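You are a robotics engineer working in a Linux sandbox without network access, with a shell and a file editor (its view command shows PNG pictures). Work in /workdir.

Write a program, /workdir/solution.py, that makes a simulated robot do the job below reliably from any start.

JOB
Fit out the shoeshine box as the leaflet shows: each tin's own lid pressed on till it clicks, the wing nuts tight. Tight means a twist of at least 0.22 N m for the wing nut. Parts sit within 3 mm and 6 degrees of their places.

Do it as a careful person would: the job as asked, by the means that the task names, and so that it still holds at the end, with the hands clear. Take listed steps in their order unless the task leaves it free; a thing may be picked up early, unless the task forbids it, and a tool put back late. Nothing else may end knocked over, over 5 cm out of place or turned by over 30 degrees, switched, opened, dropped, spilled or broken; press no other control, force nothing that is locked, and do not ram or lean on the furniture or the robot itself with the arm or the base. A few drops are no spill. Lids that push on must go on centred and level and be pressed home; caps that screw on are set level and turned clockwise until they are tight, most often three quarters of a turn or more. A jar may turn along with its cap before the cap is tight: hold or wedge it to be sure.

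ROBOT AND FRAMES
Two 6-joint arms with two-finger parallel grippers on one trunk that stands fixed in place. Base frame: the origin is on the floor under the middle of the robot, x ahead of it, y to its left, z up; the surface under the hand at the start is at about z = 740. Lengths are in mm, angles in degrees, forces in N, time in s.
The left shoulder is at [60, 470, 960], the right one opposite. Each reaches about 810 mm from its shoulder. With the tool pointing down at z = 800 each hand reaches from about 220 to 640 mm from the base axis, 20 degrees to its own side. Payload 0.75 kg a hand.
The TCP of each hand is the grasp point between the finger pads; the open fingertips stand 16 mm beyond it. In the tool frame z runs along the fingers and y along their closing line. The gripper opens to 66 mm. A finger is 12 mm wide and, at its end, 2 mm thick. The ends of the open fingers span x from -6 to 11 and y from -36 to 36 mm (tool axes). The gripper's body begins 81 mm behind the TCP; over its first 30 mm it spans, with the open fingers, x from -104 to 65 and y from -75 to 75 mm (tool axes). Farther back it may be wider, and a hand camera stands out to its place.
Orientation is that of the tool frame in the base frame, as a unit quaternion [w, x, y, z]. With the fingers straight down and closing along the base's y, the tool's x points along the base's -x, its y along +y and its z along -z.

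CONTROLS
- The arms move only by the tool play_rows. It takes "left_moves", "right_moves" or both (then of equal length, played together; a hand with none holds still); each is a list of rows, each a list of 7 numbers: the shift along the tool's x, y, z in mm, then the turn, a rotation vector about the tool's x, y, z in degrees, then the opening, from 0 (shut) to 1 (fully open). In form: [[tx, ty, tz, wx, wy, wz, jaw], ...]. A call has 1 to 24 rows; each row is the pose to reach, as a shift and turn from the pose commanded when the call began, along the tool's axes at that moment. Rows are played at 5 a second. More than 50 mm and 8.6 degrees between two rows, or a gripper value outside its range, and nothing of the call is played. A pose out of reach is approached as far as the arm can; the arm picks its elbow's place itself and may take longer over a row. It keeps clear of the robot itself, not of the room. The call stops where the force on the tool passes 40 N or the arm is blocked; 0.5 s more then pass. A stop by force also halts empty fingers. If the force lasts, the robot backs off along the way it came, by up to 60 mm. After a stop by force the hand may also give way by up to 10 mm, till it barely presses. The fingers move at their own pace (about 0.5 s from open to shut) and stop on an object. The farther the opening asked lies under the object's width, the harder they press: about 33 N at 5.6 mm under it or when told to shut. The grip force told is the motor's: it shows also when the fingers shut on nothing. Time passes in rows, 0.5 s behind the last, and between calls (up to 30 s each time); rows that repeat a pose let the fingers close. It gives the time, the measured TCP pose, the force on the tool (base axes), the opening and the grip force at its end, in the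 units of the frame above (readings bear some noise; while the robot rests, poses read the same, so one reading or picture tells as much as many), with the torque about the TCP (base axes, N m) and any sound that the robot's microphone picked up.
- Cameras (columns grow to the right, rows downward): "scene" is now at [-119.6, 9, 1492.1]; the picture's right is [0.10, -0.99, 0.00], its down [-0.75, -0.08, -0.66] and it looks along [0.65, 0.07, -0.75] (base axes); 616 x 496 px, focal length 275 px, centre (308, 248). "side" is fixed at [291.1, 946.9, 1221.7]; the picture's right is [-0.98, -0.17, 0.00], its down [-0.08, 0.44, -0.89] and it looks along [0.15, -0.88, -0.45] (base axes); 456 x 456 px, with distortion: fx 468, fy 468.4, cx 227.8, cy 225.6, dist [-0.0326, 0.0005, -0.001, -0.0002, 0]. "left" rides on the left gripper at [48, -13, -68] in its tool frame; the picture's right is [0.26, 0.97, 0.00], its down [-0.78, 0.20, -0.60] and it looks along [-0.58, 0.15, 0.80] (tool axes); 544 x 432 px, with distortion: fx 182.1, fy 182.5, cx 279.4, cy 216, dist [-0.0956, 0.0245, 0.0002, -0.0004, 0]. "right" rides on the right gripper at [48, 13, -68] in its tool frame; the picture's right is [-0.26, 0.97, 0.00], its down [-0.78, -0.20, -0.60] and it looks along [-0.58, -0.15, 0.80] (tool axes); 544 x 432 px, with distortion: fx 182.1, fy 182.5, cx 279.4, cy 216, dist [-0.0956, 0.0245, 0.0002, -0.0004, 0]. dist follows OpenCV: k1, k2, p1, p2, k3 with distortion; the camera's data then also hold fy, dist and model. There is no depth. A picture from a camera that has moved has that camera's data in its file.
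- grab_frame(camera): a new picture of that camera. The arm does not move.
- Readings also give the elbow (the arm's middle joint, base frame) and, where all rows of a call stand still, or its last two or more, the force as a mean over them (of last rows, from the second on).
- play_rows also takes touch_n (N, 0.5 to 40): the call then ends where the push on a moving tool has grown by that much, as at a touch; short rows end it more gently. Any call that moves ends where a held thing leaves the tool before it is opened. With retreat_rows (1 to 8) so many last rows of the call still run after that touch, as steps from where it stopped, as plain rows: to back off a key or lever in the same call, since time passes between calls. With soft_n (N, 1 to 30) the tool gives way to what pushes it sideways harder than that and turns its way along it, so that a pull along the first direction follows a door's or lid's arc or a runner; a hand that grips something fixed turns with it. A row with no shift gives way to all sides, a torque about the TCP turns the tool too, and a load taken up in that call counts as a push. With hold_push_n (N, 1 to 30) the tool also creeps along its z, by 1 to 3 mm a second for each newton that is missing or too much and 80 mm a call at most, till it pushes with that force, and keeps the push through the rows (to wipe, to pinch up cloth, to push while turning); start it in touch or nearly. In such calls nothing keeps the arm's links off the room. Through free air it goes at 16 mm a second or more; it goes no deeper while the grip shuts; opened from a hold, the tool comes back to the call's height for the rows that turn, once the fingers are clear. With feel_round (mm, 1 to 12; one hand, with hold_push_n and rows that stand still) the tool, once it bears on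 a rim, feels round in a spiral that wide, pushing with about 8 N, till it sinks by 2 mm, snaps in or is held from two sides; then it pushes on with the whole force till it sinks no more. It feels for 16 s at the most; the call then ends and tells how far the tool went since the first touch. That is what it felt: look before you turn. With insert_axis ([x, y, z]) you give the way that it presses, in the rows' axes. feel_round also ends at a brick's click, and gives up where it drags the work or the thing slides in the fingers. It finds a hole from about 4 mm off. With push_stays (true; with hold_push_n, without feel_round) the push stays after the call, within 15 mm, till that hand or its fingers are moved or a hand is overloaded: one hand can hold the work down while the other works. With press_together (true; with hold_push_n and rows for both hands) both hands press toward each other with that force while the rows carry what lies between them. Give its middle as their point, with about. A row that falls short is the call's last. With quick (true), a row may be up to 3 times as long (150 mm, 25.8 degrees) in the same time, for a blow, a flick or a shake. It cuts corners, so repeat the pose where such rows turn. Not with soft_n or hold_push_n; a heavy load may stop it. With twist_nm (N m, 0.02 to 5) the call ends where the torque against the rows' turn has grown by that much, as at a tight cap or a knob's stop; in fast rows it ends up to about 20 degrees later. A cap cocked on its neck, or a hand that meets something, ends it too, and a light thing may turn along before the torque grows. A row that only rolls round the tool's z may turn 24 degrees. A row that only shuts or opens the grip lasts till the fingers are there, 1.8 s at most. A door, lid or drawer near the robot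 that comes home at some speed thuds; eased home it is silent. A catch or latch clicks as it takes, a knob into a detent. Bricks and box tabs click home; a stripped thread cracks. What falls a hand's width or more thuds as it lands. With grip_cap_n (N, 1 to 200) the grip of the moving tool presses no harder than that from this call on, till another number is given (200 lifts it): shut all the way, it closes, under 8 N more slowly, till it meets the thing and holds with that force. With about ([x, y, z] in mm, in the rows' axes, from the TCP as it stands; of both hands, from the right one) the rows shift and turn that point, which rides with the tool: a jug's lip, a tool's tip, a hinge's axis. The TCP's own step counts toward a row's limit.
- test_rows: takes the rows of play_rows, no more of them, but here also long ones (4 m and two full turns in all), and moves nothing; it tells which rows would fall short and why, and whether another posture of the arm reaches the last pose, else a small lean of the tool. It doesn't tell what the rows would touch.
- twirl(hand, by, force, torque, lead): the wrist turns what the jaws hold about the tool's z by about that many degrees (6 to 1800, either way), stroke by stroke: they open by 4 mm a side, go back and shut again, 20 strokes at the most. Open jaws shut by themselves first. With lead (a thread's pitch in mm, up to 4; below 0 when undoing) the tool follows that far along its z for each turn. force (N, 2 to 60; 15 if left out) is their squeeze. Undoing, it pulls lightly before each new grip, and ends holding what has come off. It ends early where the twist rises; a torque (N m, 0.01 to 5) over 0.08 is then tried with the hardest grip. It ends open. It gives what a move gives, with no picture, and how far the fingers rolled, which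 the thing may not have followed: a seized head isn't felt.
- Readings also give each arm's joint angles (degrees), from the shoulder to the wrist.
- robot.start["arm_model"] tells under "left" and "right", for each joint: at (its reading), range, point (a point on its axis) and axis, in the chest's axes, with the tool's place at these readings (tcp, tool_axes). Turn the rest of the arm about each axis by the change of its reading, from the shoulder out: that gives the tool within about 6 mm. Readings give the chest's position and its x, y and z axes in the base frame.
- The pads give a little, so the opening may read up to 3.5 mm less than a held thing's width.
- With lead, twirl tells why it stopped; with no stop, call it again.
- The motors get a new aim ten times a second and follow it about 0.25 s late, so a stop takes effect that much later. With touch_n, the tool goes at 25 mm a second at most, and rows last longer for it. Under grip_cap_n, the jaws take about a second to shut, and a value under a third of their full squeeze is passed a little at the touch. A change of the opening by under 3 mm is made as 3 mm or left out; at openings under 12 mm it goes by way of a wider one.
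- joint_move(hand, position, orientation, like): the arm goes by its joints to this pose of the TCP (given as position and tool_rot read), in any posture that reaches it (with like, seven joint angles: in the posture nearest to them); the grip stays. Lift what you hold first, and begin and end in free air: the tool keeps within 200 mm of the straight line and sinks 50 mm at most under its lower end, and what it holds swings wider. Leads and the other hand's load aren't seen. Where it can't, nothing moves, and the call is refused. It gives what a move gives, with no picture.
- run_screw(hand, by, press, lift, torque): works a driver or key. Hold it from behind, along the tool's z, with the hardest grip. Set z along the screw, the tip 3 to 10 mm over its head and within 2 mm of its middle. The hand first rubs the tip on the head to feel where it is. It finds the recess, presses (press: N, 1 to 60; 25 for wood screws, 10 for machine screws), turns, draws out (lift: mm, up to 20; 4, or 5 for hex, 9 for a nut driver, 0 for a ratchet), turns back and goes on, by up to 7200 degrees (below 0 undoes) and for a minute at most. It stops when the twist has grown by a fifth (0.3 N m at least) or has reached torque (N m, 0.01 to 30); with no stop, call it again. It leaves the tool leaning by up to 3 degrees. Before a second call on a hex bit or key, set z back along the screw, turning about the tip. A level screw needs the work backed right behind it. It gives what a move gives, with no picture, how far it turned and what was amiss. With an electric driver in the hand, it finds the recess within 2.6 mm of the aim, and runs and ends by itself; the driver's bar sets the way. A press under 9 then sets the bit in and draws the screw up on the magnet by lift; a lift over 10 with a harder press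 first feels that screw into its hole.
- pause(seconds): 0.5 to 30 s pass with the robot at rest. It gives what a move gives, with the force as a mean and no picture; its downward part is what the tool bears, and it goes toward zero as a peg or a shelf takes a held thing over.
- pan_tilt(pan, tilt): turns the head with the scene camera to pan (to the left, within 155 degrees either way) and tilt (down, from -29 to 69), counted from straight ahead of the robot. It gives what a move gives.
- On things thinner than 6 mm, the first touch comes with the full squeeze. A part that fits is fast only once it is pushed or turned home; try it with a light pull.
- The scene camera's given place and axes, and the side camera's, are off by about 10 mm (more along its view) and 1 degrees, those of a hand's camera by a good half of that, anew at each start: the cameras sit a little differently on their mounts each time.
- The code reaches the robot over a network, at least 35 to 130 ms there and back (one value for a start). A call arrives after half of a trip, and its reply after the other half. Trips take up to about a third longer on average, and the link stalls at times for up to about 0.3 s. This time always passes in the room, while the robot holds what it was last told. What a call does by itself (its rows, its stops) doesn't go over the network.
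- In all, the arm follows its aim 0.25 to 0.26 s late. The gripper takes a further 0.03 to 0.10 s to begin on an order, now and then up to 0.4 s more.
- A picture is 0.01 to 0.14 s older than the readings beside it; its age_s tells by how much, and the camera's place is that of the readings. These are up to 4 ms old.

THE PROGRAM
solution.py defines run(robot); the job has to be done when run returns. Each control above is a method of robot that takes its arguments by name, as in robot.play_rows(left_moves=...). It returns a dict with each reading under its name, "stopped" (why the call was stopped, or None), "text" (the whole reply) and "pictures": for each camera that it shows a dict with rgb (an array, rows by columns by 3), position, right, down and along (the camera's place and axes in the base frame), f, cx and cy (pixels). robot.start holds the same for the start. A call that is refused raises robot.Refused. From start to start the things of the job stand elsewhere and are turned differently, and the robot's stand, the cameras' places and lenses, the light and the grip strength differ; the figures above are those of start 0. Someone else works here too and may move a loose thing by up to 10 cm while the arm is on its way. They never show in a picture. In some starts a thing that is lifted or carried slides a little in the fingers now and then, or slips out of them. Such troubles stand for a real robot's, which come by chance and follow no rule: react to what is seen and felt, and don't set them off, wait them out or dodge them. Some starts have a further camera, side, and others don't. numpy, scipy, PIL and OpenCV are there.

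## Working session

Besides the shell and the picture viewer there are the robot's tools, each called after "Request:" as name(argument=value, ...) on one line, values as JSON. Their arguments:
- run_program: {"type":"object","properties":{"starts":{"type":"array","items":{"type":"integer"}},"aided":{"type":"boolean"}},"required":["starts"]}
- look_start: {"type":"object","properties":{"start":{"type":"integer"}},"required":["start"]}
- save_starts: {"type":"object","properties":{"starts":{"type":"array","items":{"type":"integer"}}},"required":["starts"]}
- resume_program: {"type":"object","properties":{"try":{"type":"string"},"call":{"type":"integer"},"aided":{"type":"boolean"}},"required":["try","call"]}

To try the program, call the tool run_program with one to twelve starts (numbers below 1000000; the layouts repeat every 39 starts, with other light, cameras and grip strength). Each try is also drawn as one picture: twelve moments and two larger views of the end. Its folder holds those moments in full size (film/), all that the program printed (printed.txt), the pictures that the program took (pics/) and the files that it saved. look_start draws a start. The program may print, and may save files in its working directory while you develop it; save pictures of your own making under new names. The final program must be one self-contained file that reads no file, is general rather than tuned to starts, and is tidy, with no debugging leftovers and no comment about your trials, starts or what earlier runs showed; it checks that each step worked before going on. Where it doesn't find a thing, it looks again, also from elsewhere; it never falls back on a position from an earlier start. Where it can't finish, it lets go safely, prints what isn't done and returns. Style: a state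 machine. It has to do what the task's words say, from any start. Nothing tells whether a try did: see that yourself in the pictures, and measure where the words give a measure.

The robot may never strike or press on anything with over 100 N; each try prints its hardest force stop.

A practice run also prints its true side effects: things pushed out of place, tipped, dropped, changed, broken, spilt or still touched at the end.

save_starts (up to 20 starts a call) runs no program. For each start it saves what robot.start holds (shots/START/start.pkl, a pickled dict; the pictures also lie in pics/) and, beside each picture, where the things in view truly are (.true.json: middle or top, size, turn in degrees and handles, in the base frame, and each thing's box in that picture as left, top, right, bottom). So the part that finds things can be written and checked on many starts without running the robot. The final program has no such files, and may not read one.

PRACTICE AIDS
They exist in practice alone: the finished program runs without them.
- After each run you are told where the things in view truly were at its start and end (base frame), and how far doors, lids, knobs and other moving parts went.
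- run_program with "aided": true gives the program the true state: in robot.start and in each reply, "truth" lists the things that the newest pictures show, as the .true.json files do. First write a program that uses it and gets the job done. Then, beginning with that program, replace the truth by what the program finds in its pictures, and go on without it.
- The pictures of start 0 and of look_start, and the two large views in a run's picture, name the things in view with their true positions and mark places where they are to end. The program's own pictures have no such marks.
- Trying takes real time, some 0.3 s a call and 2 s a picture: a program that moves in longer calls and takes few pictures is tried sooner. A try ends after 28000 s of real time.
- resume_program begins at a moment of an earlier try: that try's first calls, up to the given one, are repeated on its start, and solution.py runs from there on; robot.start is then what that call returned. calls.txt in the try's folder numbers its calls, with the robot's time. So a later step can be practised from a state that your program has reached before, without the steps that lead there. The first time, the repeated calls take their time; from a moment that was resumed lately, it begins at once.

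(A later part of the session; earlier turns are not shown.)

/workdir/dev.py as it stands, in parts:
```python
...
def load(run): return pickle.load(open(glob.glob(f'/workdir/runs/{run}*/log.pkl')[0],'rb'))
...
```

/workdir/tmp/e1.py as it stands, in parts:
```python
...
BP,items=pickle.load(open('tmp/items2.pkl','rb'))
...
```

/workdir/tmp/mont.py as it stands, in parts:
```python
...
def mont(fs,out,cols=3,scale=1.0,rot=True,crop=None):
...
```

```bash
cd /workdir && cat src/b_vision.py && cat dev.py && cat tmp/boxm.py tmp/fing.py && cat exp/lib0.py exp/e3.py
```

```text
# ---------------------------------------------------------------- pictures and edge models


class View:
    """One picture with its lens and the camera's place as it was read."""

    def __init__(self, picture):
        self.rgb = np.asarray(picture["rgb"], np.float32)
        self.height, self.width = self.rgb.shape[:2]
        self.focal = vec(picture["f"], picture.get("fy", picture["f"]))
        self.centre = vec(picture["cx"], picture["cy"]) + PIXEL_ORIGIN
        self.dist = np.asarray(picture.get("dist", np.zeros(5)), float)
        axes = np.column_stack([picture["right"], picture["down"], picture["along"]])
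        self.read = pose(picture["position"], Rotation.from_matrix(axes).as_matrix())
        self.tone = np.log(cv2.GaussianBlur(self.rgb, (0, 0), 0.6) + 25.0)

    def project(self, points):
        """Pixels of points given in the camera's frame."""
        points = np.asarray(points, float)
        depth = np.maximum(points[..., 2], 1e-3)
        x, y = np.clip(points[..., 0] / depth, -4, 4), np.clip(points[..., 1] / depth, -4, 4)
        k1, k2, p1, p2, k3 = self.dist
        r2 = x * x + y * y
        radial = 1 + r2 * (k1 + r2 * (k2 + r2 * k3))
        u = x * radial + 2 * p1 * x * y + p2 * (r2 + 2 * x * x)
        v = y * radial + p1 * (r2 + 2 * y * y) + 2 * p2 * x * y
        return np.stack([u, v], -1) * self.focal + self.centre

    def rays(self, pixels):
        """Directions, in the camera's frame, that pixels look along."""
        pixels = np.asarray(pixels, float)
        xy = (pixels - self.centre) / self.focal
        for _ in range(25):
            ray = np.concatenate([xy, np.ones_like(xy[..., :1])], -1)
            xy = xy + 0.6 * (pixels - self.project(ray)) / self.focal
        return np.concatenate([xy, np.ones_like(xy[..., :1])], -1)

    def inside(self, pixels, margin=2.0):
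        u, v = pixels[..., 0], pixels[..., 1]
        return (u > margin) & (v > margin) & (u < self.width - 1 - margin) & (v < self.height - 1 - margin)

    @staticmethod
    def sample(image, pixels):
        pixels = np.asarray(pixels, np.float32)
        grid = pixels.reshape(-1, pixels.shape[-2], 2)
        out = cv2.remap(image, grid[..., 0], grid[..., 1], cv2.INTER_LINEAR, borderMode=cv2.BORDER_REPLICATE)
        return out.reshape(pixels.shape[:-1] + image.shape[2:])


PIXEL_ORIGIN = -0.5


def circle(radius, z, centre=(0, 0), count=16):
    a = np.arange(count) * 2 * math.pi / count
    return np.column_stack([centre[0] + radius * np.cos(a), centre[1] + radius * np.sin(a), np.full(count, z)])


def corners(xs, ys, zs):
    return np.array([[x, y, z] for x in xs for y in ys for z in zs], float)


def hull_planes(points):
    planes = ConvexHull(points).equations
    return planes[np.unique(np.round(planes, 3) + 0.0, axis=0, return_index=True)[1]]


class Shape:
    """A rigid thing: short pieces of its edges, and convex solids that hide what lies behind."""

    def __init__(self):
        self.rows, self.cones, self.solids, self.wells = [], [], [], []

    def line(self, a, b, weight=1.0, spacing=7.0):
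        a, b = np.asarray(a, float), np.asarray(b, float)
        count = max(1, round(norm(b - a) / spacing))
        for k in range(count):
            self.rows.append(np.r_[a + (b - a) * (k + 0.5) / count, (b - a) * 0.4 / count, weight])

    def outline(self, points, weight=1.0, spacing=7.0):
        for a, b in zip(points, np.roll(points, -1, axis=0)):
            self.line(a, b, weight, spacing)

    def ring(self, radius, z, centre=(0, 0), weight=1.0):
        count = int(np.clip(round(radius * 1.3), 12, 36))
        for p in circle(radius, z, centre, count):
            tangent = vec(centre[1] - p[1], p[0] - centre[0], 0) * 0.7 * math.pi / count
            self.rows.append(np.r_[p, tangent, weight])

    def well(self, radius, top, bottom, centre, weight=1.0):
        """A round hole: its rim, and the edge of its floor as far as the rim shows it."""
        self.ring(radius, top, centre, weight)
        first = len(self.rows)
        self.ring(radius, bottom, centre, weight)
        self.wells.append((first, len(self.rows), vec(*centre), radius, top))

    def solid(self, points):
        self.solids.append(np.asarray(points, float))

    def cone(self, r0, z0, r1, z1, centre=(0, 0), weight=1.0):
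        self.solid(np.vstack([circle(r0, z0, centre), circle(r1, z1, centre)]))
        if weight:
            self.cones.append((vec(*centre), r0, z0, r1, z1, weight))

    def block(self, xs, ys, zs, top=1.0, sides=1.0, foot=1.0, spacing=7.0):
        self.solid(corners(xs, ys, zs))
        rim = [(xs[0], ys[0]), (xs[1], ys[0]), (xs[1], ys[1]), (xs[0], ys[1])]
        for z, weight in ((zs[1], top), (zs[0], foot)):
            if weight:
                self.outline([(x, y, z) for x, y in rim], weight, spacing)
        for x, y in rim if sides else []:
            self.line((x, y, zs[0]), (x, y, zs[1]), sides, spacing)

    def done(self):
        self.rows = np.array(self.rows).reshape(-1, 7)
        planes = [hull_planes(s) for s in self.solids]
        self.starts = np.cumsum([0] + [len(p) for p in planes[:-1]])
        self.planes = np.vstack(planes)
        self.points = np.vstack(self.solids)
        return self

    def hides(self, eye, points, grow=-0.25):
        """Which points lie behind or in this shape, seen from eye (both in its frame)."""
        near = (self.planes[:, :3] @ eye + self.planes[:, 3] - grow).astype(np.float32)
        far = (points @ self.planes[:, :3].T + self.planes[:, 3] - grow).astype(np.float32)
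        cross = near / np.where(np.abs(near - far) < 1e-6, 1e-6, near - far)
        enter = np.where(near > 0, np.where(far > 0, 2, cross), 0)
        leave = np.where((near <= 0) & (far > 0), cross, 1)
        return (np.maximum.reduceat(enter, self.starts, 1) < np.minimum.reduceat(leave, self.starts, 1)).any(1)

    def pieces(self, eye):
        """Edge pieces (middle, half length, weight) seen from eye, and whether the shape itself shows them."""
        rows = [self.rows]
        for centre, r0, z0, r1, z1, weight in self.cones:
            off = eye[:2] - centre
            at_eye = r0 + (r1 - r0) * (eye[2] - z0) / (z1 - z0)
            spread = math.acos(np.clip(at_eye / max(norm(off), 1e-6), -1, 1))
            count = max(1, round(abs(z1 - z0) / 5))
            share = (np.arange(count)[:, None] + 0.5) / count
            for side in (-1, 1):
                a = math.atan2(off[1], off[0]) + side * spread
                low, high = (np.r_[centre + r * vec(math.cos(a), math.sin(a)), z] for r, z in ((r0, z0), (r1, z1)))
                shown = weight * (abs(at_eye) < 0.9 * norm(off))
                rest = np.tile(np.r_[(high - low) * 0.4 / count, shown], (count, 1))
                rows.append(np.hstack([low + (high - low) * share, rest]))
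        rows = np.vstack(rows)
        shown = (rows[:, 6] > 0) & ~self.hides(eye, rows[:, :3])
        for first, last, centre, radius, top in self.wells:
            p = rows[first:last, :3]
            through = p + (eye - p) * ((top - p[:, 2:]) / (eye[2] - p[:, 2:]))
            shown[first:last] &= np.linalg.norm(through[:, :2] - centre, axis=1) < radius - 1.0
        return rows, shown


def seen_pieces(view, shape, T, screens=()):
    """The pieces of a shape at pose T (camera's frame) that no screen (shape, pose, margin) hides."""
    rows, shown = shape.pieces(inv(T)[:3, 3])
    points = at(T, rows[:, :3])
    shown &= (points[:, 2] > 12) & view.inside(view.project(points), 3)
    for screen, place, margin in screens:
        index = np.flatnonzero(shown)
        if len(index):
            back = inv(place)
            shown[index] = ~screen.hides(back[:3, 3], at(back, points[index]), margin)
    return rows[shown], np.flatnonzero(shown)


class Edges:
    """The picture's edges found across the pieces of a shape, and how the pieces move with its pose."""

    def __init__(self, view, rows, T, reach):
        middle, half = at(T, rows[:, :3]), rows[:, 3:6] @ T[:3, :3].T
        self.pixels = view.project(middle)
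        along = (view.project(middle + half) - view.project(middle - half)) / 2
        length = np.maximum(np.linalg.norm(along, axis=1), 1e-6)
        self.normals = along[:, ::-1] * vec(1, -1) / length[:, None]
        self.weights = rows[:, 6] * np.minimum(length / 2.0, 1.0)
        self.slopes = np.column_stack([((view.project(middle + 0.01 * axis) - self.pixels) * self.normals).sum(1) / 0.01
                                       for axis in T[:3, :3].T])
        self.jacobian = np.hstack([self.slopes, np.cross(rows[:, :3], self.slopes) * math.pi / 180])
        offsets = np.arange(-reach - 1.5, reach + 1.6, 0.5)
        spots = self.pixels[:, None] + along[:, None] * np.linspace(-1, 1, 4)[:, None]
        profile = view.sample(view.tone, spots[:, :, None] + self.normals[:, None, None] * offsets[:, None]).mean(1)
        strength = np.linalg.norm(profile[:, 2:] - profile[:, :-2], axis=2)
        before, here, after = strength[:, :-2], strength[:, 1:-1], strength[:, 2:]
        peak = np.where((here > before) & (here >= after), here, 0)
        best = np.argsort(-peak, axis=1)[:, :int(np.clip(reach, 3, 9))]
        fine = 0.25 * (after - before) / np.maximum(2 * here - before - after, 1e-6)
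        self.offsets = np.take_along_axis(offsets[2:-2] + fine, best, 1)
        self.contrast = np.take_along_axis(peak, best, 1)
        self.strength = self.contrast ** 2 / (self.contrast ** 2 + FAINT_EDGE ** 2)

    def support(self, moves, blur):
        """How well the pieces lie on edges after each of these small motions."""
        grid = np.arange(-60, 60.01, 0.5)
        table = (self.strength[:, :, None] * np.exp(-0.5 * ((grid - self.offsets[:, :, None]) / blur) ** 2)).max(1)
        index = np.clip(np.rint(moves @ self.jacobian.T * 2).astype(np.int32) + 120, 0, 240)
        return table.astype(np.float32)[np.arange(len(table)), index] @ self.weights

    def nearest(self, move, blur):
        """For each piece the offset of the edge it belongs to, and the trust in that."""
        like = self.strength * np.exp(-0.5 * ((self.offsets - (self.jacobian @ move)[:, None]) / blur) ** 2)
        total = like.sum(1) + 1e-9
        return (like * self.offsets).sum(1) / total, np.minimum(like.max(1) * 1.0, 1.0)


FAINT_EDGE = 0.035
EDGE_NOISE = 0.7
RANDOM = np.random.default_rng(0)


class Fit:
    """A shape's pose in a camera's frame, what the picture tells about it, and the share of edges found."""

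    def __init__(self, T, information, gradient, score, amount):
        self.T, self.information, self.gradient, self.score, self.amount = T, information, gradient, score, amount


def search_moves(edges, spread, start, reach):
    """Draw motions from the prior and narrow down on the few that lay the pieces on edges best."""
    root = np.linalg.cholesky(spread)
    values, axes = np.linalg.eigh((edges.jacobian @ root).T @ (edges.jacobian @ root) / len(edges.weights))
    visible = np.sqrt(np.maximum(values, 1e-9))
    draws = RANDOM.normal(size=(4000, 6)) * np.minimum(1.2, visible)
    blur = max(1.0, reach / 6)
    while True:
        merit = edges.support(start + draws @ (root @ axes).T, blur) / edges.weights.sum()
        merit = merit - 0.004 * (draws ** 2).sum(1)
        kept = draws[np.argsort(-merit)[:60]]
        if blur <= 0.9:
            break
        jitter = np.minimum(0.5 * blur / visible, 0.4 * np.minimum(1, visible))
        draws = np.vstack([kept, np.repeat(kept, 25, 0) + RANDOM.normal(size=(1500, 6)) * jitter])
        blur *= 0.7
    return start + root @ axes @ kept[0]


def fit_shape(view, shape, T0, spread, screens=(), search=True):
    """Lay a shape on the picture's edges, from the pose T0 with the covariance spread (shape's frame)."""
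    T, prior = T0, np.linalg.inv(spread)
    for blurs in ((None,) if search else ()) + ((2.0, 1.5, 1.2), (1.2, 1.0, 0.8), (0.8, 0.7, 0.7)):
        rows = seen_pieces(view, shape, T, screens)[0]
        if len(rows) < 6:
            return None
        edges, move, off = Edges(view, rows, T, 5), np.zeros(6), unstep(inv(T0) @ T)
        if blurs is None:
            typical = np.percentile(np.sqrt(((edges.jacobian @ spread) * edges.jacobian).sum(1)), 80)
            if typical > 1.0:
                reach = min(45, math.ceil(3 * typical) + 2)
                pick = np.sort(RANDOM.permutation(len(rows))[:300])
                T = T @ step(search_moves(Edges(view, rows[pick], T, reach), spread, -off, reach))
            continue
        for blur in blurs:
            offset, trust = edges.nearest(move, blur)
            weighted = edges.jacobian * (trust * edges.weights / EDGE_NOISE ** 2)[:, None]
            information, gradient = weighted.T @ edges.jacobian, weighted.T @ offset
            move = np.linalg.solve(information + prior, gradient - prior @ off)
        T = T @ step(move)
    score = float(trust @ edges.weights / edges.weights.sum())
    return Fit(T, information, gradient - information @ move, score, float(edges.weights.sum()))
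import glob,pickle,sys,os,json,time
for _f in sorted(glob.glob('/workdir/src/[a-y]_*.py')): exec(compile(open(_f).read(),_f,'exec'))
sys.path.insert(0,'/workdir/tmp')
from mont import mont
np.set_printoptions(precision=2,suppress=True,linewidth=190)
def rp(o,h):
    q=o[h+'_tool_rot']; return pose(o[h+'_position'],Rotation.from_quat([q[1],q[2],q[3],q[0]]).as_matrix())
def load(run): return pickle.load(open(glob.glob(f'/workdir/runs/{run}*/log.pkl')[0],'rb'))
def canvas(view,s=3,gamma=0.8):
    a=(255*(view.rgb[:,:,::-1]/255)**gamma).astype(np.uint8)
    return cv2.resize(a,None,fx=s,fy=s,interpolation=cv2.INTER_CUBIC)
def draw(im,view,shape,T,screens=(),col=(0,255,0)):
    s=im.shape[1]/view.width
    rows=seen_pieces(view,shape,T,screens)[0]
    a=view.project(at(T,rows[:,:3]-rows[:,3:6]*.6)); b=view.project(at(T,rows[:,:3]+rows[:,3:6]*.6))
    for p,q in zip(a,b): cv2.line(im,tuple(np.rint(((p+.5)*s-.5)*16).astype(int)),tuple(np.rint(((q+.5)*s-.5)*16).astype(int)),col,1,cv2.LINE_AA,4)
    return im
def flip(im): return cv2.rotate(im,cv2.ROTATE_180)
def adj(T):
    R=T[:3,:3]; A=np.zeros((6,6)); A[:3,:3]=R; A[3:,3:]=R; A[:3,3:]=skew(T[:3,3])@R*math.pi/180; return A
def refine(build,P,free,items,iters=6,verbose=True,blurs=(1.5,1.2,1.0,0.8,0.7,0.7)):
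    """items: list of dict(view,T,screens[,spread]); refines params P[free] and poses jointly"""
    for it in range(iters):
        cache={}
        def shapes(kw):
            key=tuple(kw.items())
            if key not in cache: cache[key]=(build(**P,**kw),[build(**{**P,n:P[n]+0.003},**kw) for n in free])
            return cache[key]
        n=len(free); H=np.eye(n)/3.0**2; g=np.zeros(n); keep=[]; tot=0; cnt=0
        for I in items:
            v,T=I['view'],I['T']; shape,alt=shapes(I.get('kw',{}))
            rows,idx=seen_pieces(v,shape,T,I.get('screens',()))
            if len(rows)<6: keep.append(None); continue
            e=Edges(v,rows,T,4); eye=inv(T)[:3,3]
            base=shape.pieces(eye)[0]
            Jp=[]
            for a in alt:
                r2=a.pieces(eye)[0] if len(a.cones) else a.rows
                Jp.append(((r2[idx,:3]-rows[:,:3])/0.003*e.slopes).sum(1) if len(r2)==len(base) else np.zeros(len(rows)))
            Jp=np.array(Jp).T.reshape(len(rows),n)
            off,tr=e.nearest(np.zeros(6),blurs[min(it,len(blurs)-1)]); w=tr*e.weights/0.7**2
            A=(e.jacobian*w[:,None]).T@e.jacobian+np.linalg.inv(I.get('spread',np.eye(6)*25)); B=(e.jacobian*w[:,None]).T@Jp; b=(e.jacobian*w[:,None]).T@off
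            if 'T0' in I: b=b-np.linalg.inv(I['spread'])@unstep(inv(I['T0'])@T)
            Ai=np.linalg.inv(A); H+=(Jp*w[:,None]).T@Jp-B.T@Ai@B; g+=(Jp*w[:,None]).T@off-B.T@Ai@b; keep.append((Ai,B,b))
            tot+=tr@e.weights; cnt+=e.weights.sum()
        d=np.linalg.solve(H,g)*1.3
        for k,nm in enumerate(free): P[nm]+=d[k]
        for I,K in zip(items,keep):
            if K: I['T']=I['T']@step(K[0]@(K[2]-K[1]@d))
    sd=np.sqrt(np.diag(np.linalg.inv(H)))
    if verbose: print('score %.3f'%(tot/cnt),' '.join(f'{n}={P[n]:.2f}({s:.2f})' for n,s in zip(free,sd)))
    return P
from dev import *
BP=dict(L=153,W=86,H=44,t=10,te=10,zg=122,wg=26,wb=76,zd=11,zf=6,px=96,py=40,pr=28.5,bx=96,by=39,br=20,dx=21,dy=39,dr=6,sx=148,sr=4,sz=150,
        rx=48,rg=2.6,rw=6.6,rd=6,rz=42,eg=2.6,ew=6.6,ed=8,ez=42,ey=0,df=6)
def box(L,W,H,t,te,zg,wg,wb,zd,zf,px,py,pr,bx,by,br,dx,dy,dr,sx,sr,sz,rx,rg,rw,rd,rz,eg,ew,ed,ez,ey,df):
    s=Shape()
    s.outline([(-L,-W,0),(L,-W,0),(L,W,0),(-L,W,0)])
    s.outline([(-L+te,-W+t,zd),(L-te,-W+t,zd),(L-te,W-t,zd),(-L+te,W-t,zd)])
    for a in (-1,1):
        s.solid(corners((-L,L),(a*W,a*(W-t)),(0,H)))
        s.line((-L,a*W,H),(L,a*W,H)); s.line((-L+te,a*(W-t),H),(L-te,a*(W-t),H))
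        s.solid(np.vstack([corners((a*L,a*(L-te)),(-wb,wb),(0,H)),corners((a*L,a*(L-te)),(-wg,wg),(zg,))]))
        s.cone(sr,zg,sr,sz,(a*sx,0)); s.ring(sr,sz,(a*sx,0))
        s.outline([(a*L,-wg,zg),(a*L,wg,zg),(a*(L-te),wg,zg),(a*(L-te),-wg,zg)])
        s.well(br,zd,zf,(a*bx,by)); s.well(dr,zd,df,(a*dx,dy))
        for b in (-1,1):
            s.line((a*L,b*W,0),(a*L,b*W,H)); s.line((a*(L-te),b*(W-t),zd),(a*(L-te),b*(W-t),H))
            s.line((a*L,b*W,H),(a*L,b*wb,H))
            for x in (L,L-te): s.line((a*x,b*wb,H),(a*x,b*wg,zg))
            s.block((a*(L-te),a*(L-te-ed)),(ey+b*eg,ey+b*ew),(zd,ez),foot=0)
            for c in (-1,1): s.block((a*rx+c*rg,a*rx+c*rw),(b*(W-t),b*(W-t-rd)),(zd,rz),foot=0)
    for x in (-px,0,px): s.well(pr,zd,zf,(x,-py))
    return s.done()
def finger_screen(width):
    s=Shape()
    for a in (-1,1):
        w=width/2
        s.solid(np.vstack([corners((-8,12),(a*(w-1),a*(w+4)),(17,)),corners((-22,22),(a*(w-1),a*(w+38)),(-40,-80))]))
    return s.done()
def mount(hand):
    s=SIDE[hand]
    return pose((48,13*s,-68),Rotation.from_matrix(np.column_stack([[-0.26*s,0.97,0],[-0.78,-0.2*s,-0.6],[-0.58,-0.15*s,0.8]])).as_matrix())
if __name__=='__main__':
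    L=load('006'); items=[]
    sh=box(**BP); F=finger_screen(66)
    for i,(n,k,o) in enumerate(L):
        if n=='play_rows': last=o
        if n=='grab_frame' and k['camera']!='scene' and i<54:
            h=k['camera']; v=View(o['pictures'][h]); T0=inv(v.read)@flat(513,-46,740,-88)
            if i in(5,30): print(inv(rp(last,h))@v.read)
            A=adj(inv(T0)); spread=A@np.diag([8,8,8,3,3,3.])**2@A.T
            scr=[(F,inv(mount(h)),1.0)]
            t=time.time(); f=fit_shape(v,sh,T0,spread,scr)
            C=flat(513,-46,740,-88)@inv(f.T)
            print(i,h,'%.2f %.0f'%(f.score,f.amount),unstep(inv(v.read)@C),'%.2fs'%(time.time()-t))
            items.append(dict(view=v,T=f.T,screens=scr,i=i,h=h,score=f.score,q=np.delete(last[h+'_joint angles'],2)))
    pickle.dump(items,open('tmp/items.pkl','wb'))
    mont([flip(draw(canvas(I['view'],1),I['view'],sh,I['T'],I['screens'])) for I in items],'tmp/a.png',5,0.72,rot=False,crop=(0,100,544,432))
from boxm import *
FP=dict(k=10.5,x0=-0.5,x1=8.3,fx=-27,ax=2.7,az=-1.6,tx=-16.8,tz=-53.5,ix=10.8,iz=-41.3,ox=20,oz=-37,hx=0.7,hd=11.8,hz=-60,hr=1.5,hy=7.7,ey=22,ex=20,t0=1.0,tip=16.0,y0=0.0,tz2=-53.5)
def fingers(width,k,x0,x1,fx,ax,az,tx,tz,ix,iz,ox,oz,hx,hd,hz,hr,hy,ey,ex,t0,tip,y0,tz2):
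    s=Shape()
    for a in (-1,1):
        P=lambda x,z,out=0:vec(x,a*(width/2+y0+k*(16-z)/100+out),z)
        s.line(P(x0,tip),P(x1,tip),spacing=3); s.line(P(x0,tip),P(fx,-48),spacing=4)
        s.line(P(ax,az),P(tx,tz),spacing=4); s.line(P(ax,az),P(ix,iz),spacing=4); s.line(P(tx,tz),P(12,tz2),spacing=4)
        s.line(P(x1,tip),P(ox,oz),spacing=4,weight=.5); s.line(P(x1,tip,t0),P(ex,-30,ey-5),spacing=4)
        for x in (hx-hd,hx,hx+hd):
            for t in np.arange(8)*np.pi/4:
                s.rows.append(np.r_[x+hr*np.cos(t),a*(width/2+hy),hz+hr*np.sin(t),-.4*np.sin(t),0,.4*np.cos(t),1])
        s.solid([P(x0+.2,tip,.1),P(x1-.2,tip,.1),P(x1-.2,tip,.5),P(ox-.3,oz,.1),P(ex-.5,-30,ey-6),P(ox-3,oz,.1)])
        s.solid([P(x,z,o) for x,z in((20,-38),(28,-46),(28,-53),(22,-58),(18,-50)) for o in (0.2,21)])
        s.solid([P(x,z,o) for x,z in((21,-56),(21,-80),(-15,-80),(-15,-56)) for o in (1.5,21)])
    return s.done()
if __name__=='__main__':
    items=[]; L=load('007')
    for i in list(range(5,16,2))+list(range(19,30,2)):
        h=L[i][1]['camera']; items.append(dict(view=View(L[i][2]['pictures'][h]),h=h,kw=dict(width=L[i-1][2][h+'_gripper_width']),st=0))
    for st in range(1,39):
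        S=pickle.load(open(f'shots/{st}/start.pkl','rb'))
        for h in SIDE: items.append(dict(view=View(S['pictures'][h]),h=h,kw=dict(width=66.0),st=st))
    for r in range(3):
        for I in items:
            T0=inv(mount(I['h'])); A=adj(inv(T0))
            if r==0 or I['score']<.6:
                f=fit_shape(I['view'],fingers(**FP,**I['kw']),T0,A@np.diag([4,4,4,.7,.7,.7])**2@A.T); I['T']=f.T; I['score']=f.score
        print(np.sort([I['score'] for I in items])[::8])
        refine(fingers,FP,[n for n in FP if n not in('hx','hz','tip')]+['tip'],items,iters=6,blurs=(2.5,2,1.5,1.2,1,.8) if r==0 else (1.2,1,.8,.7))
        for I in items: I['score']=fit_shape(I['view'],fingers(**FP,**I['kw']),I['T'],np.eye(6)*.01,search=False).score
    for h in SIDE:
        D=np.array([unstep(inv(I['T'])@inv(mount(h))) for I in items if I['h']==h and I['st']]); C=np.array([unstep(inv(mount(h))@inv(I['T'])) for I in items if I['h']==h and I['st']])
        print(h,'tool-frame mean',D.mean(0),'cam-frame mean',C.mean(0),'sd',C.std(0)); print(np.array([unstep(inv(mount(h))@inv(I['T'])) for I in items if I['h']==h and not I['st']]))
    pickle.dump(FP,open('tmp/fp.pkl','wb'))
    mont([flip(draw(canvas(I['view'],2,.5),I['view'],fingers(**FP,**I['kw']),I['T'])) for I in (items[0],items[3],items[6],items[10])],'tmp/a.png',2,.85,rot=False,crop=(0,0,1088,560))
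import numpy as np, pickle, time
from scipy.spatial.transform import Rotation as Rot

def quat(q): return Rot.from_quat([q[1],q[2],q[3],q[0]]).as_matrix()
DOWN=np.diag([-1.,1,-1])
def rz(a): return Rot.from_euler('z',a,degrees=True).as_matrix()
def ry(a): return Rot.from_euler('y',a,degrees=True).as_matrix()
def rx(a): return Rot.from_euler('x',a,degrees=True).as_matrix()
SH={'left':np.array([60,470,960.]),'right':np.array([60,-470,960.])}
LOG=[]
class Rec:
    def __init__(s,r): s._r=r; s.start=r.start; LOG.append(('start',{},r.start))
    def __getattr__(s,n):
        f=getattr(s._r,n)
        def g(**k):
            o=f(**k); LOG.append((n,k,o)); return o
        return g
def ori(az,tilt,roll=0): return rz(az)@ry(-tilt)@rz(roll)@DOWN
class A:
    def __init__(s,robot,h):
        s.r=robot; s.h=h; s.p=np.array(robot.start[h+'_position']); s.R=quat(robot.start[h+'_tool_rot']); s.jaw=1
    def go(s,p,R=None,jaw=None,step=40,quiet=False,hold=0,**kw):
        if jaw is not None: s.jaw=jaw
        if R is None: R=s.R
        p=np.array(p,float)
        reach=np.linalg.norm(p-200*R[:,2]-SH[s.h])
        if reach>598: print('TOO FAR',p,reach); return
        d=s.R.T@(p-s.p); w=Rot.from_matrix(s.R.T@R).as_rotvec(degrees=True)
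        n=int(max(1,np.ceil(np.linalg.norm(d)/step),np.ceil(np.linalg.norm(w)/8)))
        rows=[[*(d*k/n),*(w*k/n),s.jaw] for k in range(1,n+1)]
        rows+=[rows[-1]]*hold
        o=s.r.play_rows(**{s.h+'_moves':[[float(x) for x in r] for r in rows]},**kw)
        s.p=p; s.R=R; s.o=o
        if not quiet: print('go',s.h,p,'off',(o[s.h+'_position']-p).round(1),Rot.from_matrix(quat(o[s.h+'_tool_rot'])@R.T).as_rotvec(degrees=True).round(2),'F',o[s.h+'_wrist_force'],'w',o[s.h+'_gripper_width'],o['stopped'])
        return o
    def pic(s): return s.r.grab_frame(camera=s.h)
    def radial(s,p,tilt,roll=0,**k):
        d=np.array(p)-SH[s.h]; az=np.degrees(np.arctan2(d[1],d[0]))
        return s.go(p,ori(az,tilt,roll),**k)
def run(robot):
    try: main(Rec(robot))
    finally: pickle.dump(LOG,open('log.pkl','wb'))
def main(robot):
    L=A(robot,'left'); R=A(robot,'right')
    L.go([250,520,1080],DOWN,quiet=True); R.go([250,-520,1080],DOWN,quiet=True)
    robot.pan_tilt(pan=0,tilt=48)
    robot.grab_frame(camera='scene')
    for arm,s in ((L,1),(R,-1)):
        for p,az,t,roll,j in [((300,450,960),0,0,0,1),((520,420,940),0,5,0,1),((330,230,960),-20,0,0,1),((380,130,980),-45,15,0,.75),((420,110,950),-45,25,60,.55),((470,170,950),-35,15,-70,1),((470,50,940),-45,40,0,1),((330,80,940),-55,-5,100,1),((330,30,900),-60,30,30,1)]:
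            if arm.go((p[0],s*p[1],p[2]),ori(s*az,t,s*roll),jaw=j,quiet=True): arm.pic()
        arm.go([250,s*520,1080],DOWN,jaw=1,quiet=True)
```

View /workdir/start0/pics/000_scene.png

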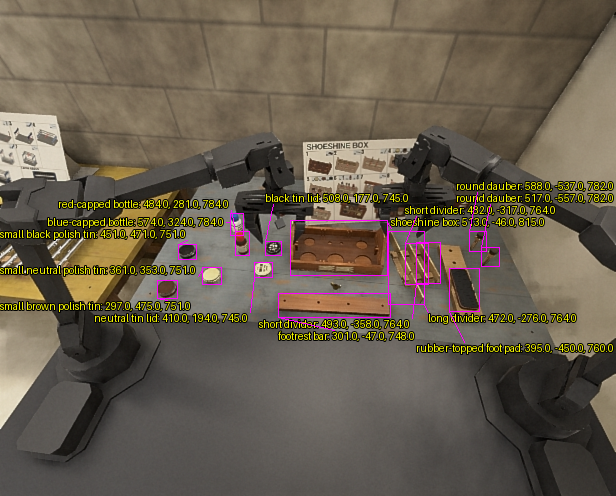

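```bash
cd /workdir && cat tmp/mont.py tmp/zoom.py tmp/e1.py py; ls runs/008_start40 runs/008_start40/pics; ./py -c "
from dev import *
I=pickle.load(open('tmp/items2.pkl','rb'))
print(type(I), [type(x) for x in I])
print({k:round(float(v),2) for k,v in I[0].items()})
L=load('008_start40')
print([ (n,k.get('camera')) for n,k,o in L])
print(L[0][2].keys())
print(json.dumps(L[4][2]['truth'],default=str)[:2500])
"; df -h /workdir
```

```text
import cv2,glob,numpy as np,sys
def mont(fs,out,cols=3,scale=1.0,rot=True,crop=None):
    ims=[]
    for f in fs:
        a=cv2.imread(f) if isinstance(f,str) else f
        if rot and a.shape[1]==544: a=cv2.rotate(a,cv2.ROTATE_180)
        if crop: a=a[crop[1]:crop[3],crop[0]:crop[2]]
        a=cv2.resize(a,None,fx=scale,fy=scale,interpolation=cv2.INTER_CUBIC)
        if isinstance(f,str): cv2.putText(a,f.split('/')[-1][:-4],(3,16),0,0.55,(0,255,255),1)
        ims.append(a)
    h=max(a.shape[0] for a in ims); w=max(a.shape[1] for a in ims)
    ims=[cv2.copyMakeBorder(a,0,h-a.shape[0],0,w-a.shape[1],0) for a in ims]
    while len(ims)%cols: ims.append(ims[0]*0)
    cv2.imwrite(out,np.vstack([np.hstack(ims[i:i+cols]) for i in range(0,len(ims),cols)]))
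if __name__=='__main__':
    run=sys.argv[1]; ids=sys.argv[2].split(',')
    fs=[]
    allf=sorted(glob.glob(f'runs/{run}*/pics/*.png'),key=lambda f:int(f.split('/')[-1].split('_')[0]))
    for i in ids:
        a,b=(i.split('-')+[i])[:2]
        fs+=[f for f in allf if int(a)<=int(f.split('/')[-1].split('_')[0])<=int(b)]
    mont(fs,'tmp/a.png',int(sys.argv[3]) if len(sys.argv)>3 else 3,float(sys.argv[4]) if len(sys.argv)>4 else 1,crop=eval(sys.argv[5]) if len(sys.argv)>5 else None)
import cv2,sys,numpy as np,glob
def zoom(a,x0,y0,x1,y1,s,grid=20,gamma=1.0):
    b=cv2.resize(a[y0:y1,x0:x1],None,fx=s,fy=s,interpolation=cv2.INTER_CUBIC)
    if gamma!=1: b=(255*(b/255.)**gamma).astype(np.uint8)
    if grid:
        for x in range((x0//grid+1)*grid,x1,grid):
            X=int((x-x0+.5)*s); cv2.line(b,(X,0),(X,8),(0,255,0),1); cv2.putText(b,str(x),(X-12,20),0,0.4,(0,255,0),1)
            for y in range((y0//grid+1)*grid,y1,grid): cv2.circle(b,(X,int((y-y0+.5)*s)),1,(0,255,0),-1)
        for y in range((y0//grid+1)*grid,y1,grid):
            Y=int((y-y0+.5)*s); cv2.line(b,(0,Y),(8,Y),(0,255,0),1); cv2.putText(b,str(y),(10,Y+4),0,0.4,(0,255,0),1)
    return b
if __name__=='__main__':
    f=glob.glob(f'runs/{sys.argv[1]}*/pics/{int(sys.argv[2]):03d}_*.png')[0]
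    a=cv2.imread(f)
    if a.shape[1]==544: a=cv2.rotate(a,cv2.ROTATE_180)
    cv2.imwrite('tmp/a.png',zoom(a,*eval(sys.argv[3]),gamma=float(sys.argv[4]) if len(sys.argv)>4 else 1))
from boxm import *
from scipy.optimize import least_squares
BP,items=pickle.load(open('tmp/items2.pkl','rb'))
L=load('006')
B=flat(513,-46,740,-88)
for h in SIDE:
    its=[I for I in items if I['h']==h]
    for I in its:
        I['tool']=rp(L[I['i']-1][2],h); I['C']=B@inv(I['T'])
    M0=np.mean([unstep(inv(mount(h))@inv(I['tool'])@I['view'].read) for I in its],0); M=mount(h)@step(M0)
    print(h,M, np.std([unstep(inv(M)@inv(I['tool'])@I['view'].read) for I in its],0))
    for I in its:
        I['q']=joints_for(h,I['view'].read@inv(M))
        Tt=I['C']@inv(M); Tr=I['view'].read@inv(M)
        print(I['q'].round(0),'dq',joints_for(h,Tt)-I['q'] if joints_for(h,Tt) is not None else None,'base',np.r_[Tt[:3,3]-Tr[:3,3],rotvec(Tt[:3,:3]@Tr[:3,:3].T)],'tool',unstep(inv(Tr)@Tt))
    for mode in ('joint','rot+shift','joint+base'):
        def res(z):
            out=[]
            for I in its:
                if mode=='joint': T=forward(h,I['q']+z[:6])
                elif mode=='joint+base': T=step(z[12:18])@forward(h,I['q']+z[:6])
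                else:
                    T=forward(h,I['q']); T=pose(T[:3,3]+z[:3],turn(z[3:6])@T[:3,:3])
                out.append(unstep(inv(T@M@step(z[6:12]))@I['C'])*[1,1,1,3,3,3])
            return np.r_[np.ravel(out),z*0.05]
        r=least_squares(res,np.zeros(18)); print(mode,r.x,'rms',(r.fun[:-18].reshape(-1,6)/[1,1,1,3,3,3]).std(0))
#!/bin/sh
cd /workdir; PYTHONPATH=/workdir:$PYTHONPATH OMP_NUM_THREADS=1 OPENBLAS_NUM_THREADS=1 exec python3 "$@"
runs/008_start40:
calls.txt
film
film.png
log.pkl
pics
printed.txt
solution.py

runs/008_start40/pics:
000_left.json
000_left.png
000_right.json
000_right.png
000_scene.json
000_scene.png
000_side.json
000_side.png
005_scene.json
005_scene.png
007_left.json
007_left.png
009_left.json
009_left.png
012_left.json
012_left.png
014_left.json
014_left.png
016_left.json
016_left.png
019_left.json
019_left.png
021_left.json
021_left.png
024_left.json
024_left.png
026_left.json
026_left.png
030_right.json
030_right.png
032_right.json
032_right.png
035_right.json
035_right.png
037_right.json
037_right.png
039_right.json
039_right.png
042_right.json
042_right.png
044_right.json
044_right.png
047_right.json
047_right.png
049_right.json
049_right.png
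<class 'tuple'> [<class 'dict'>, <class 'list'>]
{'L': 153.0, 'W': 85.66, 'H': 43.37, 't': 9.62, 'te': 9.86, 'zg': 121.42, 'wg': 25.58, 'wb': 75.65, 'zd': 11.88, 'zf': 5.72, 'px': 94.93, 'py': 39.01, 'pr': 28.22, 'bx': 94.95, 'by': 38.94, 'br': 19.81, 'dx': 21.02, 'dy': 38.89, 'dr': 5.75, 'sx': 147.95, 'sr': 2.64, 'sz': 149.17, 'rx': 46.98, 'rg': 2.37, 'rw': 8.58, 'rd': 5.93, 'rz': 43.41, 'eg': 2.44, 'ew': 8.47, 'ed': 8.93, 'ez': 43.67, 'ey': 0.08, 'df': 5.95}
[('start', None), ('play_rows', None), ('play_rows', None), ('pan_tilt', None), ('grab_frame', 'scene'), ('play_rows', None), ('grab_frame', 'left'), ('play_rows', None), ('grab_frame', 'left'), ('play_rows', None), ('grab_frame', 'left'), ('play_rows', None), ('grab_frame', 'left'), ('play_rows', None), ('grab_frame', 'left'), ('play_rows', None), ('grab_frame', 'left'), ('play_rows', None), ('grab_frame', 'left'), ('play_rows', None), ('grab_frame', 'left'), ('play_rows', None), ('grab_frame', 'left'), ('play_rows', None), ('play_rows', None), ('grab_frame', 'right'), ('play_rows', None), ('grab_frame', 'right'), ('play_rows', None), ('grab_frame', 'right'), ('play_rows', None), ('grab_frame', 'right'), ('play_rows', None), ('grab_frame', 'right'), ('play_rows', None), ('grab_frame', 'right'), ('play_rows', None), ('grab_frame', 'right'), ('play_rows', None), ('grab_frame', 'right'), ('play_rows', None), ('grab_frame', 'right'), ('play_rows', None)]
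dict_keys(['stopped', 'text', 'clock', 'left_position', 'left_tool_rot', 'left_wrist_force', 'left_wrist_torque', 'left_gripper_width', 'left_grip_force', 'left_joint angles', 'left_elbow', 'right_position', 'right_tool_rot', 'right_wrist_force', 'right_wrist_torque', 'right_gripper_width', 'right_grip_force', 'right_joint angles', 'right_elbow', 'chest position', 'chest axes', 'head pan, tilt', 'truth', 'pictures', 'arm_model'])
[{"name": "shoeshine box", "centre": [559.0, -81.0, 815.0], "size": [306.0, 172.0, 150.0], "yaw": -178.0, "tilt": 0, "foot_top_z": [740.0, 890.0]}, {"name": "long divider", "centre": [454.0, -217.0, 764.0], "size": [282.0, 4.0, 36.0], "yaw": 3.0, "tilt": 0, "foot_top_z": [746.0, 782.0]}, {"name": "short divider", "centre": [456.0, -259.0, 764.0], "size": [150.0, 4.0, 36.0], "yaw": 3.0, "tilt": 0, "foot_top_z": [746.0, 782.0]}, {"name": "short divider", "centre": [458.0, -301.0, 764.0], "size": [150.0, 4.0, 36.0], "yaw": 3.0, "tilt": 0, "foot_top_z": [746.0, 782.0]}, {"name": "small black polish tin", "centre": [597.0, 92.0, 751.0], "size": [55.0, 55.0, 22.0], "yaw": -104.0, "tilt": 0, "foot_top_z": [740.0, 762.0]}, {"name": "small brown polish tin", "centre": [405.0, 411.0, 751.0], "size": [55.0, 55.0, 22.0], "yaw": -179.0, "tilt": 0, "foot_top_z": [740.0, 762.0]}, {"name": "small neutral polish tin", "centre": [501.0, 174.0, 751.0], "size": [55.0, 55.0, 22.0], "yaw": 43.0, "tilt": 0, "foot_top_z": [740.0, 762.0]}, {"name": "blue-capped bottle", "centre": [441.0, 526.0, 784.0], "size": [38.0, 38.0, 89.0], "yaw": -80.0, "tilt": 0, "foot_top_z": [740.0, 829.0]}, {"name": "red-capped bottle", "centre": [478.0, 368.0, 784.0], "size": [38.0, 38.0, 89.0], "yaw": 157.0, "tilt": 0, "foot_top_z": [740.0, 829.0]}, {"name": "round dauber", "centre": [592.0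, -309.0, 782.0], "size": [26.0, 26.0, 84.0], "yaw": 174.0, "tilt": 0, "foot_top_z": [740.0, 824.0]}, {"name": "round dauber", "centre": [452.0, -521.0, 782.0], "size": [26.0, 26.0, 84.0], "yaw": 61.0, "tilt": 0, "foot_top_z": [740.0, 824.0]}, {"name": "footrest bar", "centre": [355.0, 0.0, 748.0], "size": [332.0, 54.0, 16.0], "yaw": -90.0, "tilt": 0, "foot_top_z": [740.0, 756.0]}, {"name": "rubber-topped foot pad", "centre": [458.0, -391.0, 760.0], "size": [150.0, 56.0, 25.0], "yaw": -3.0, "tilt": 0, "foot_top_z": [748.0, 773.0]}, {"name": "black tin lid", "centre": [322.0, 458.0, 745.0], "size": [58.0, 58.0, 10.0], "yaw": 163.0, "tilt": 0, "foot_top_z": [740.0, 750.0]}, {"name": "brown tin lid", "centre": [395.0, 283.0, 745.0], "size": [58.0, 58.0, 10.0], "yaw": -101.0, "tilt": 0, "foot_top_z": [740.0, 750.0]}, {"name": "neutral tin lid", "centre": [562.0, 361.0, 745.0], "size": [58.0, 58.0, 10.0], "yaw": -138.0, "tilt": 0, "foot_top_z": [740.0, 750.0]}]
Filesystem      Size  Used Avail Use% Mounted on
/dev/vda        252G  2.3G   79G   3% /
```

```bash
cd /workdir && rm -f tmp/items.pkl tmp/m*.png && ./py -c "
from dev import *
fs=[f'runs/008_start{s}/pics/005_scene.png' for s in (40,41,42,43,44,45)]
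mont(fs,'tmp/a.png',2,1.6,crop=(60,110,580,370))
fs=sorted(glob.glob('runs/008_start40/pics/0[0-4]*_[lr]*.png'))[2:]
mont(fs[:9],'tmp/b.png',3,1.0)
"
```

```text
(no output)
```

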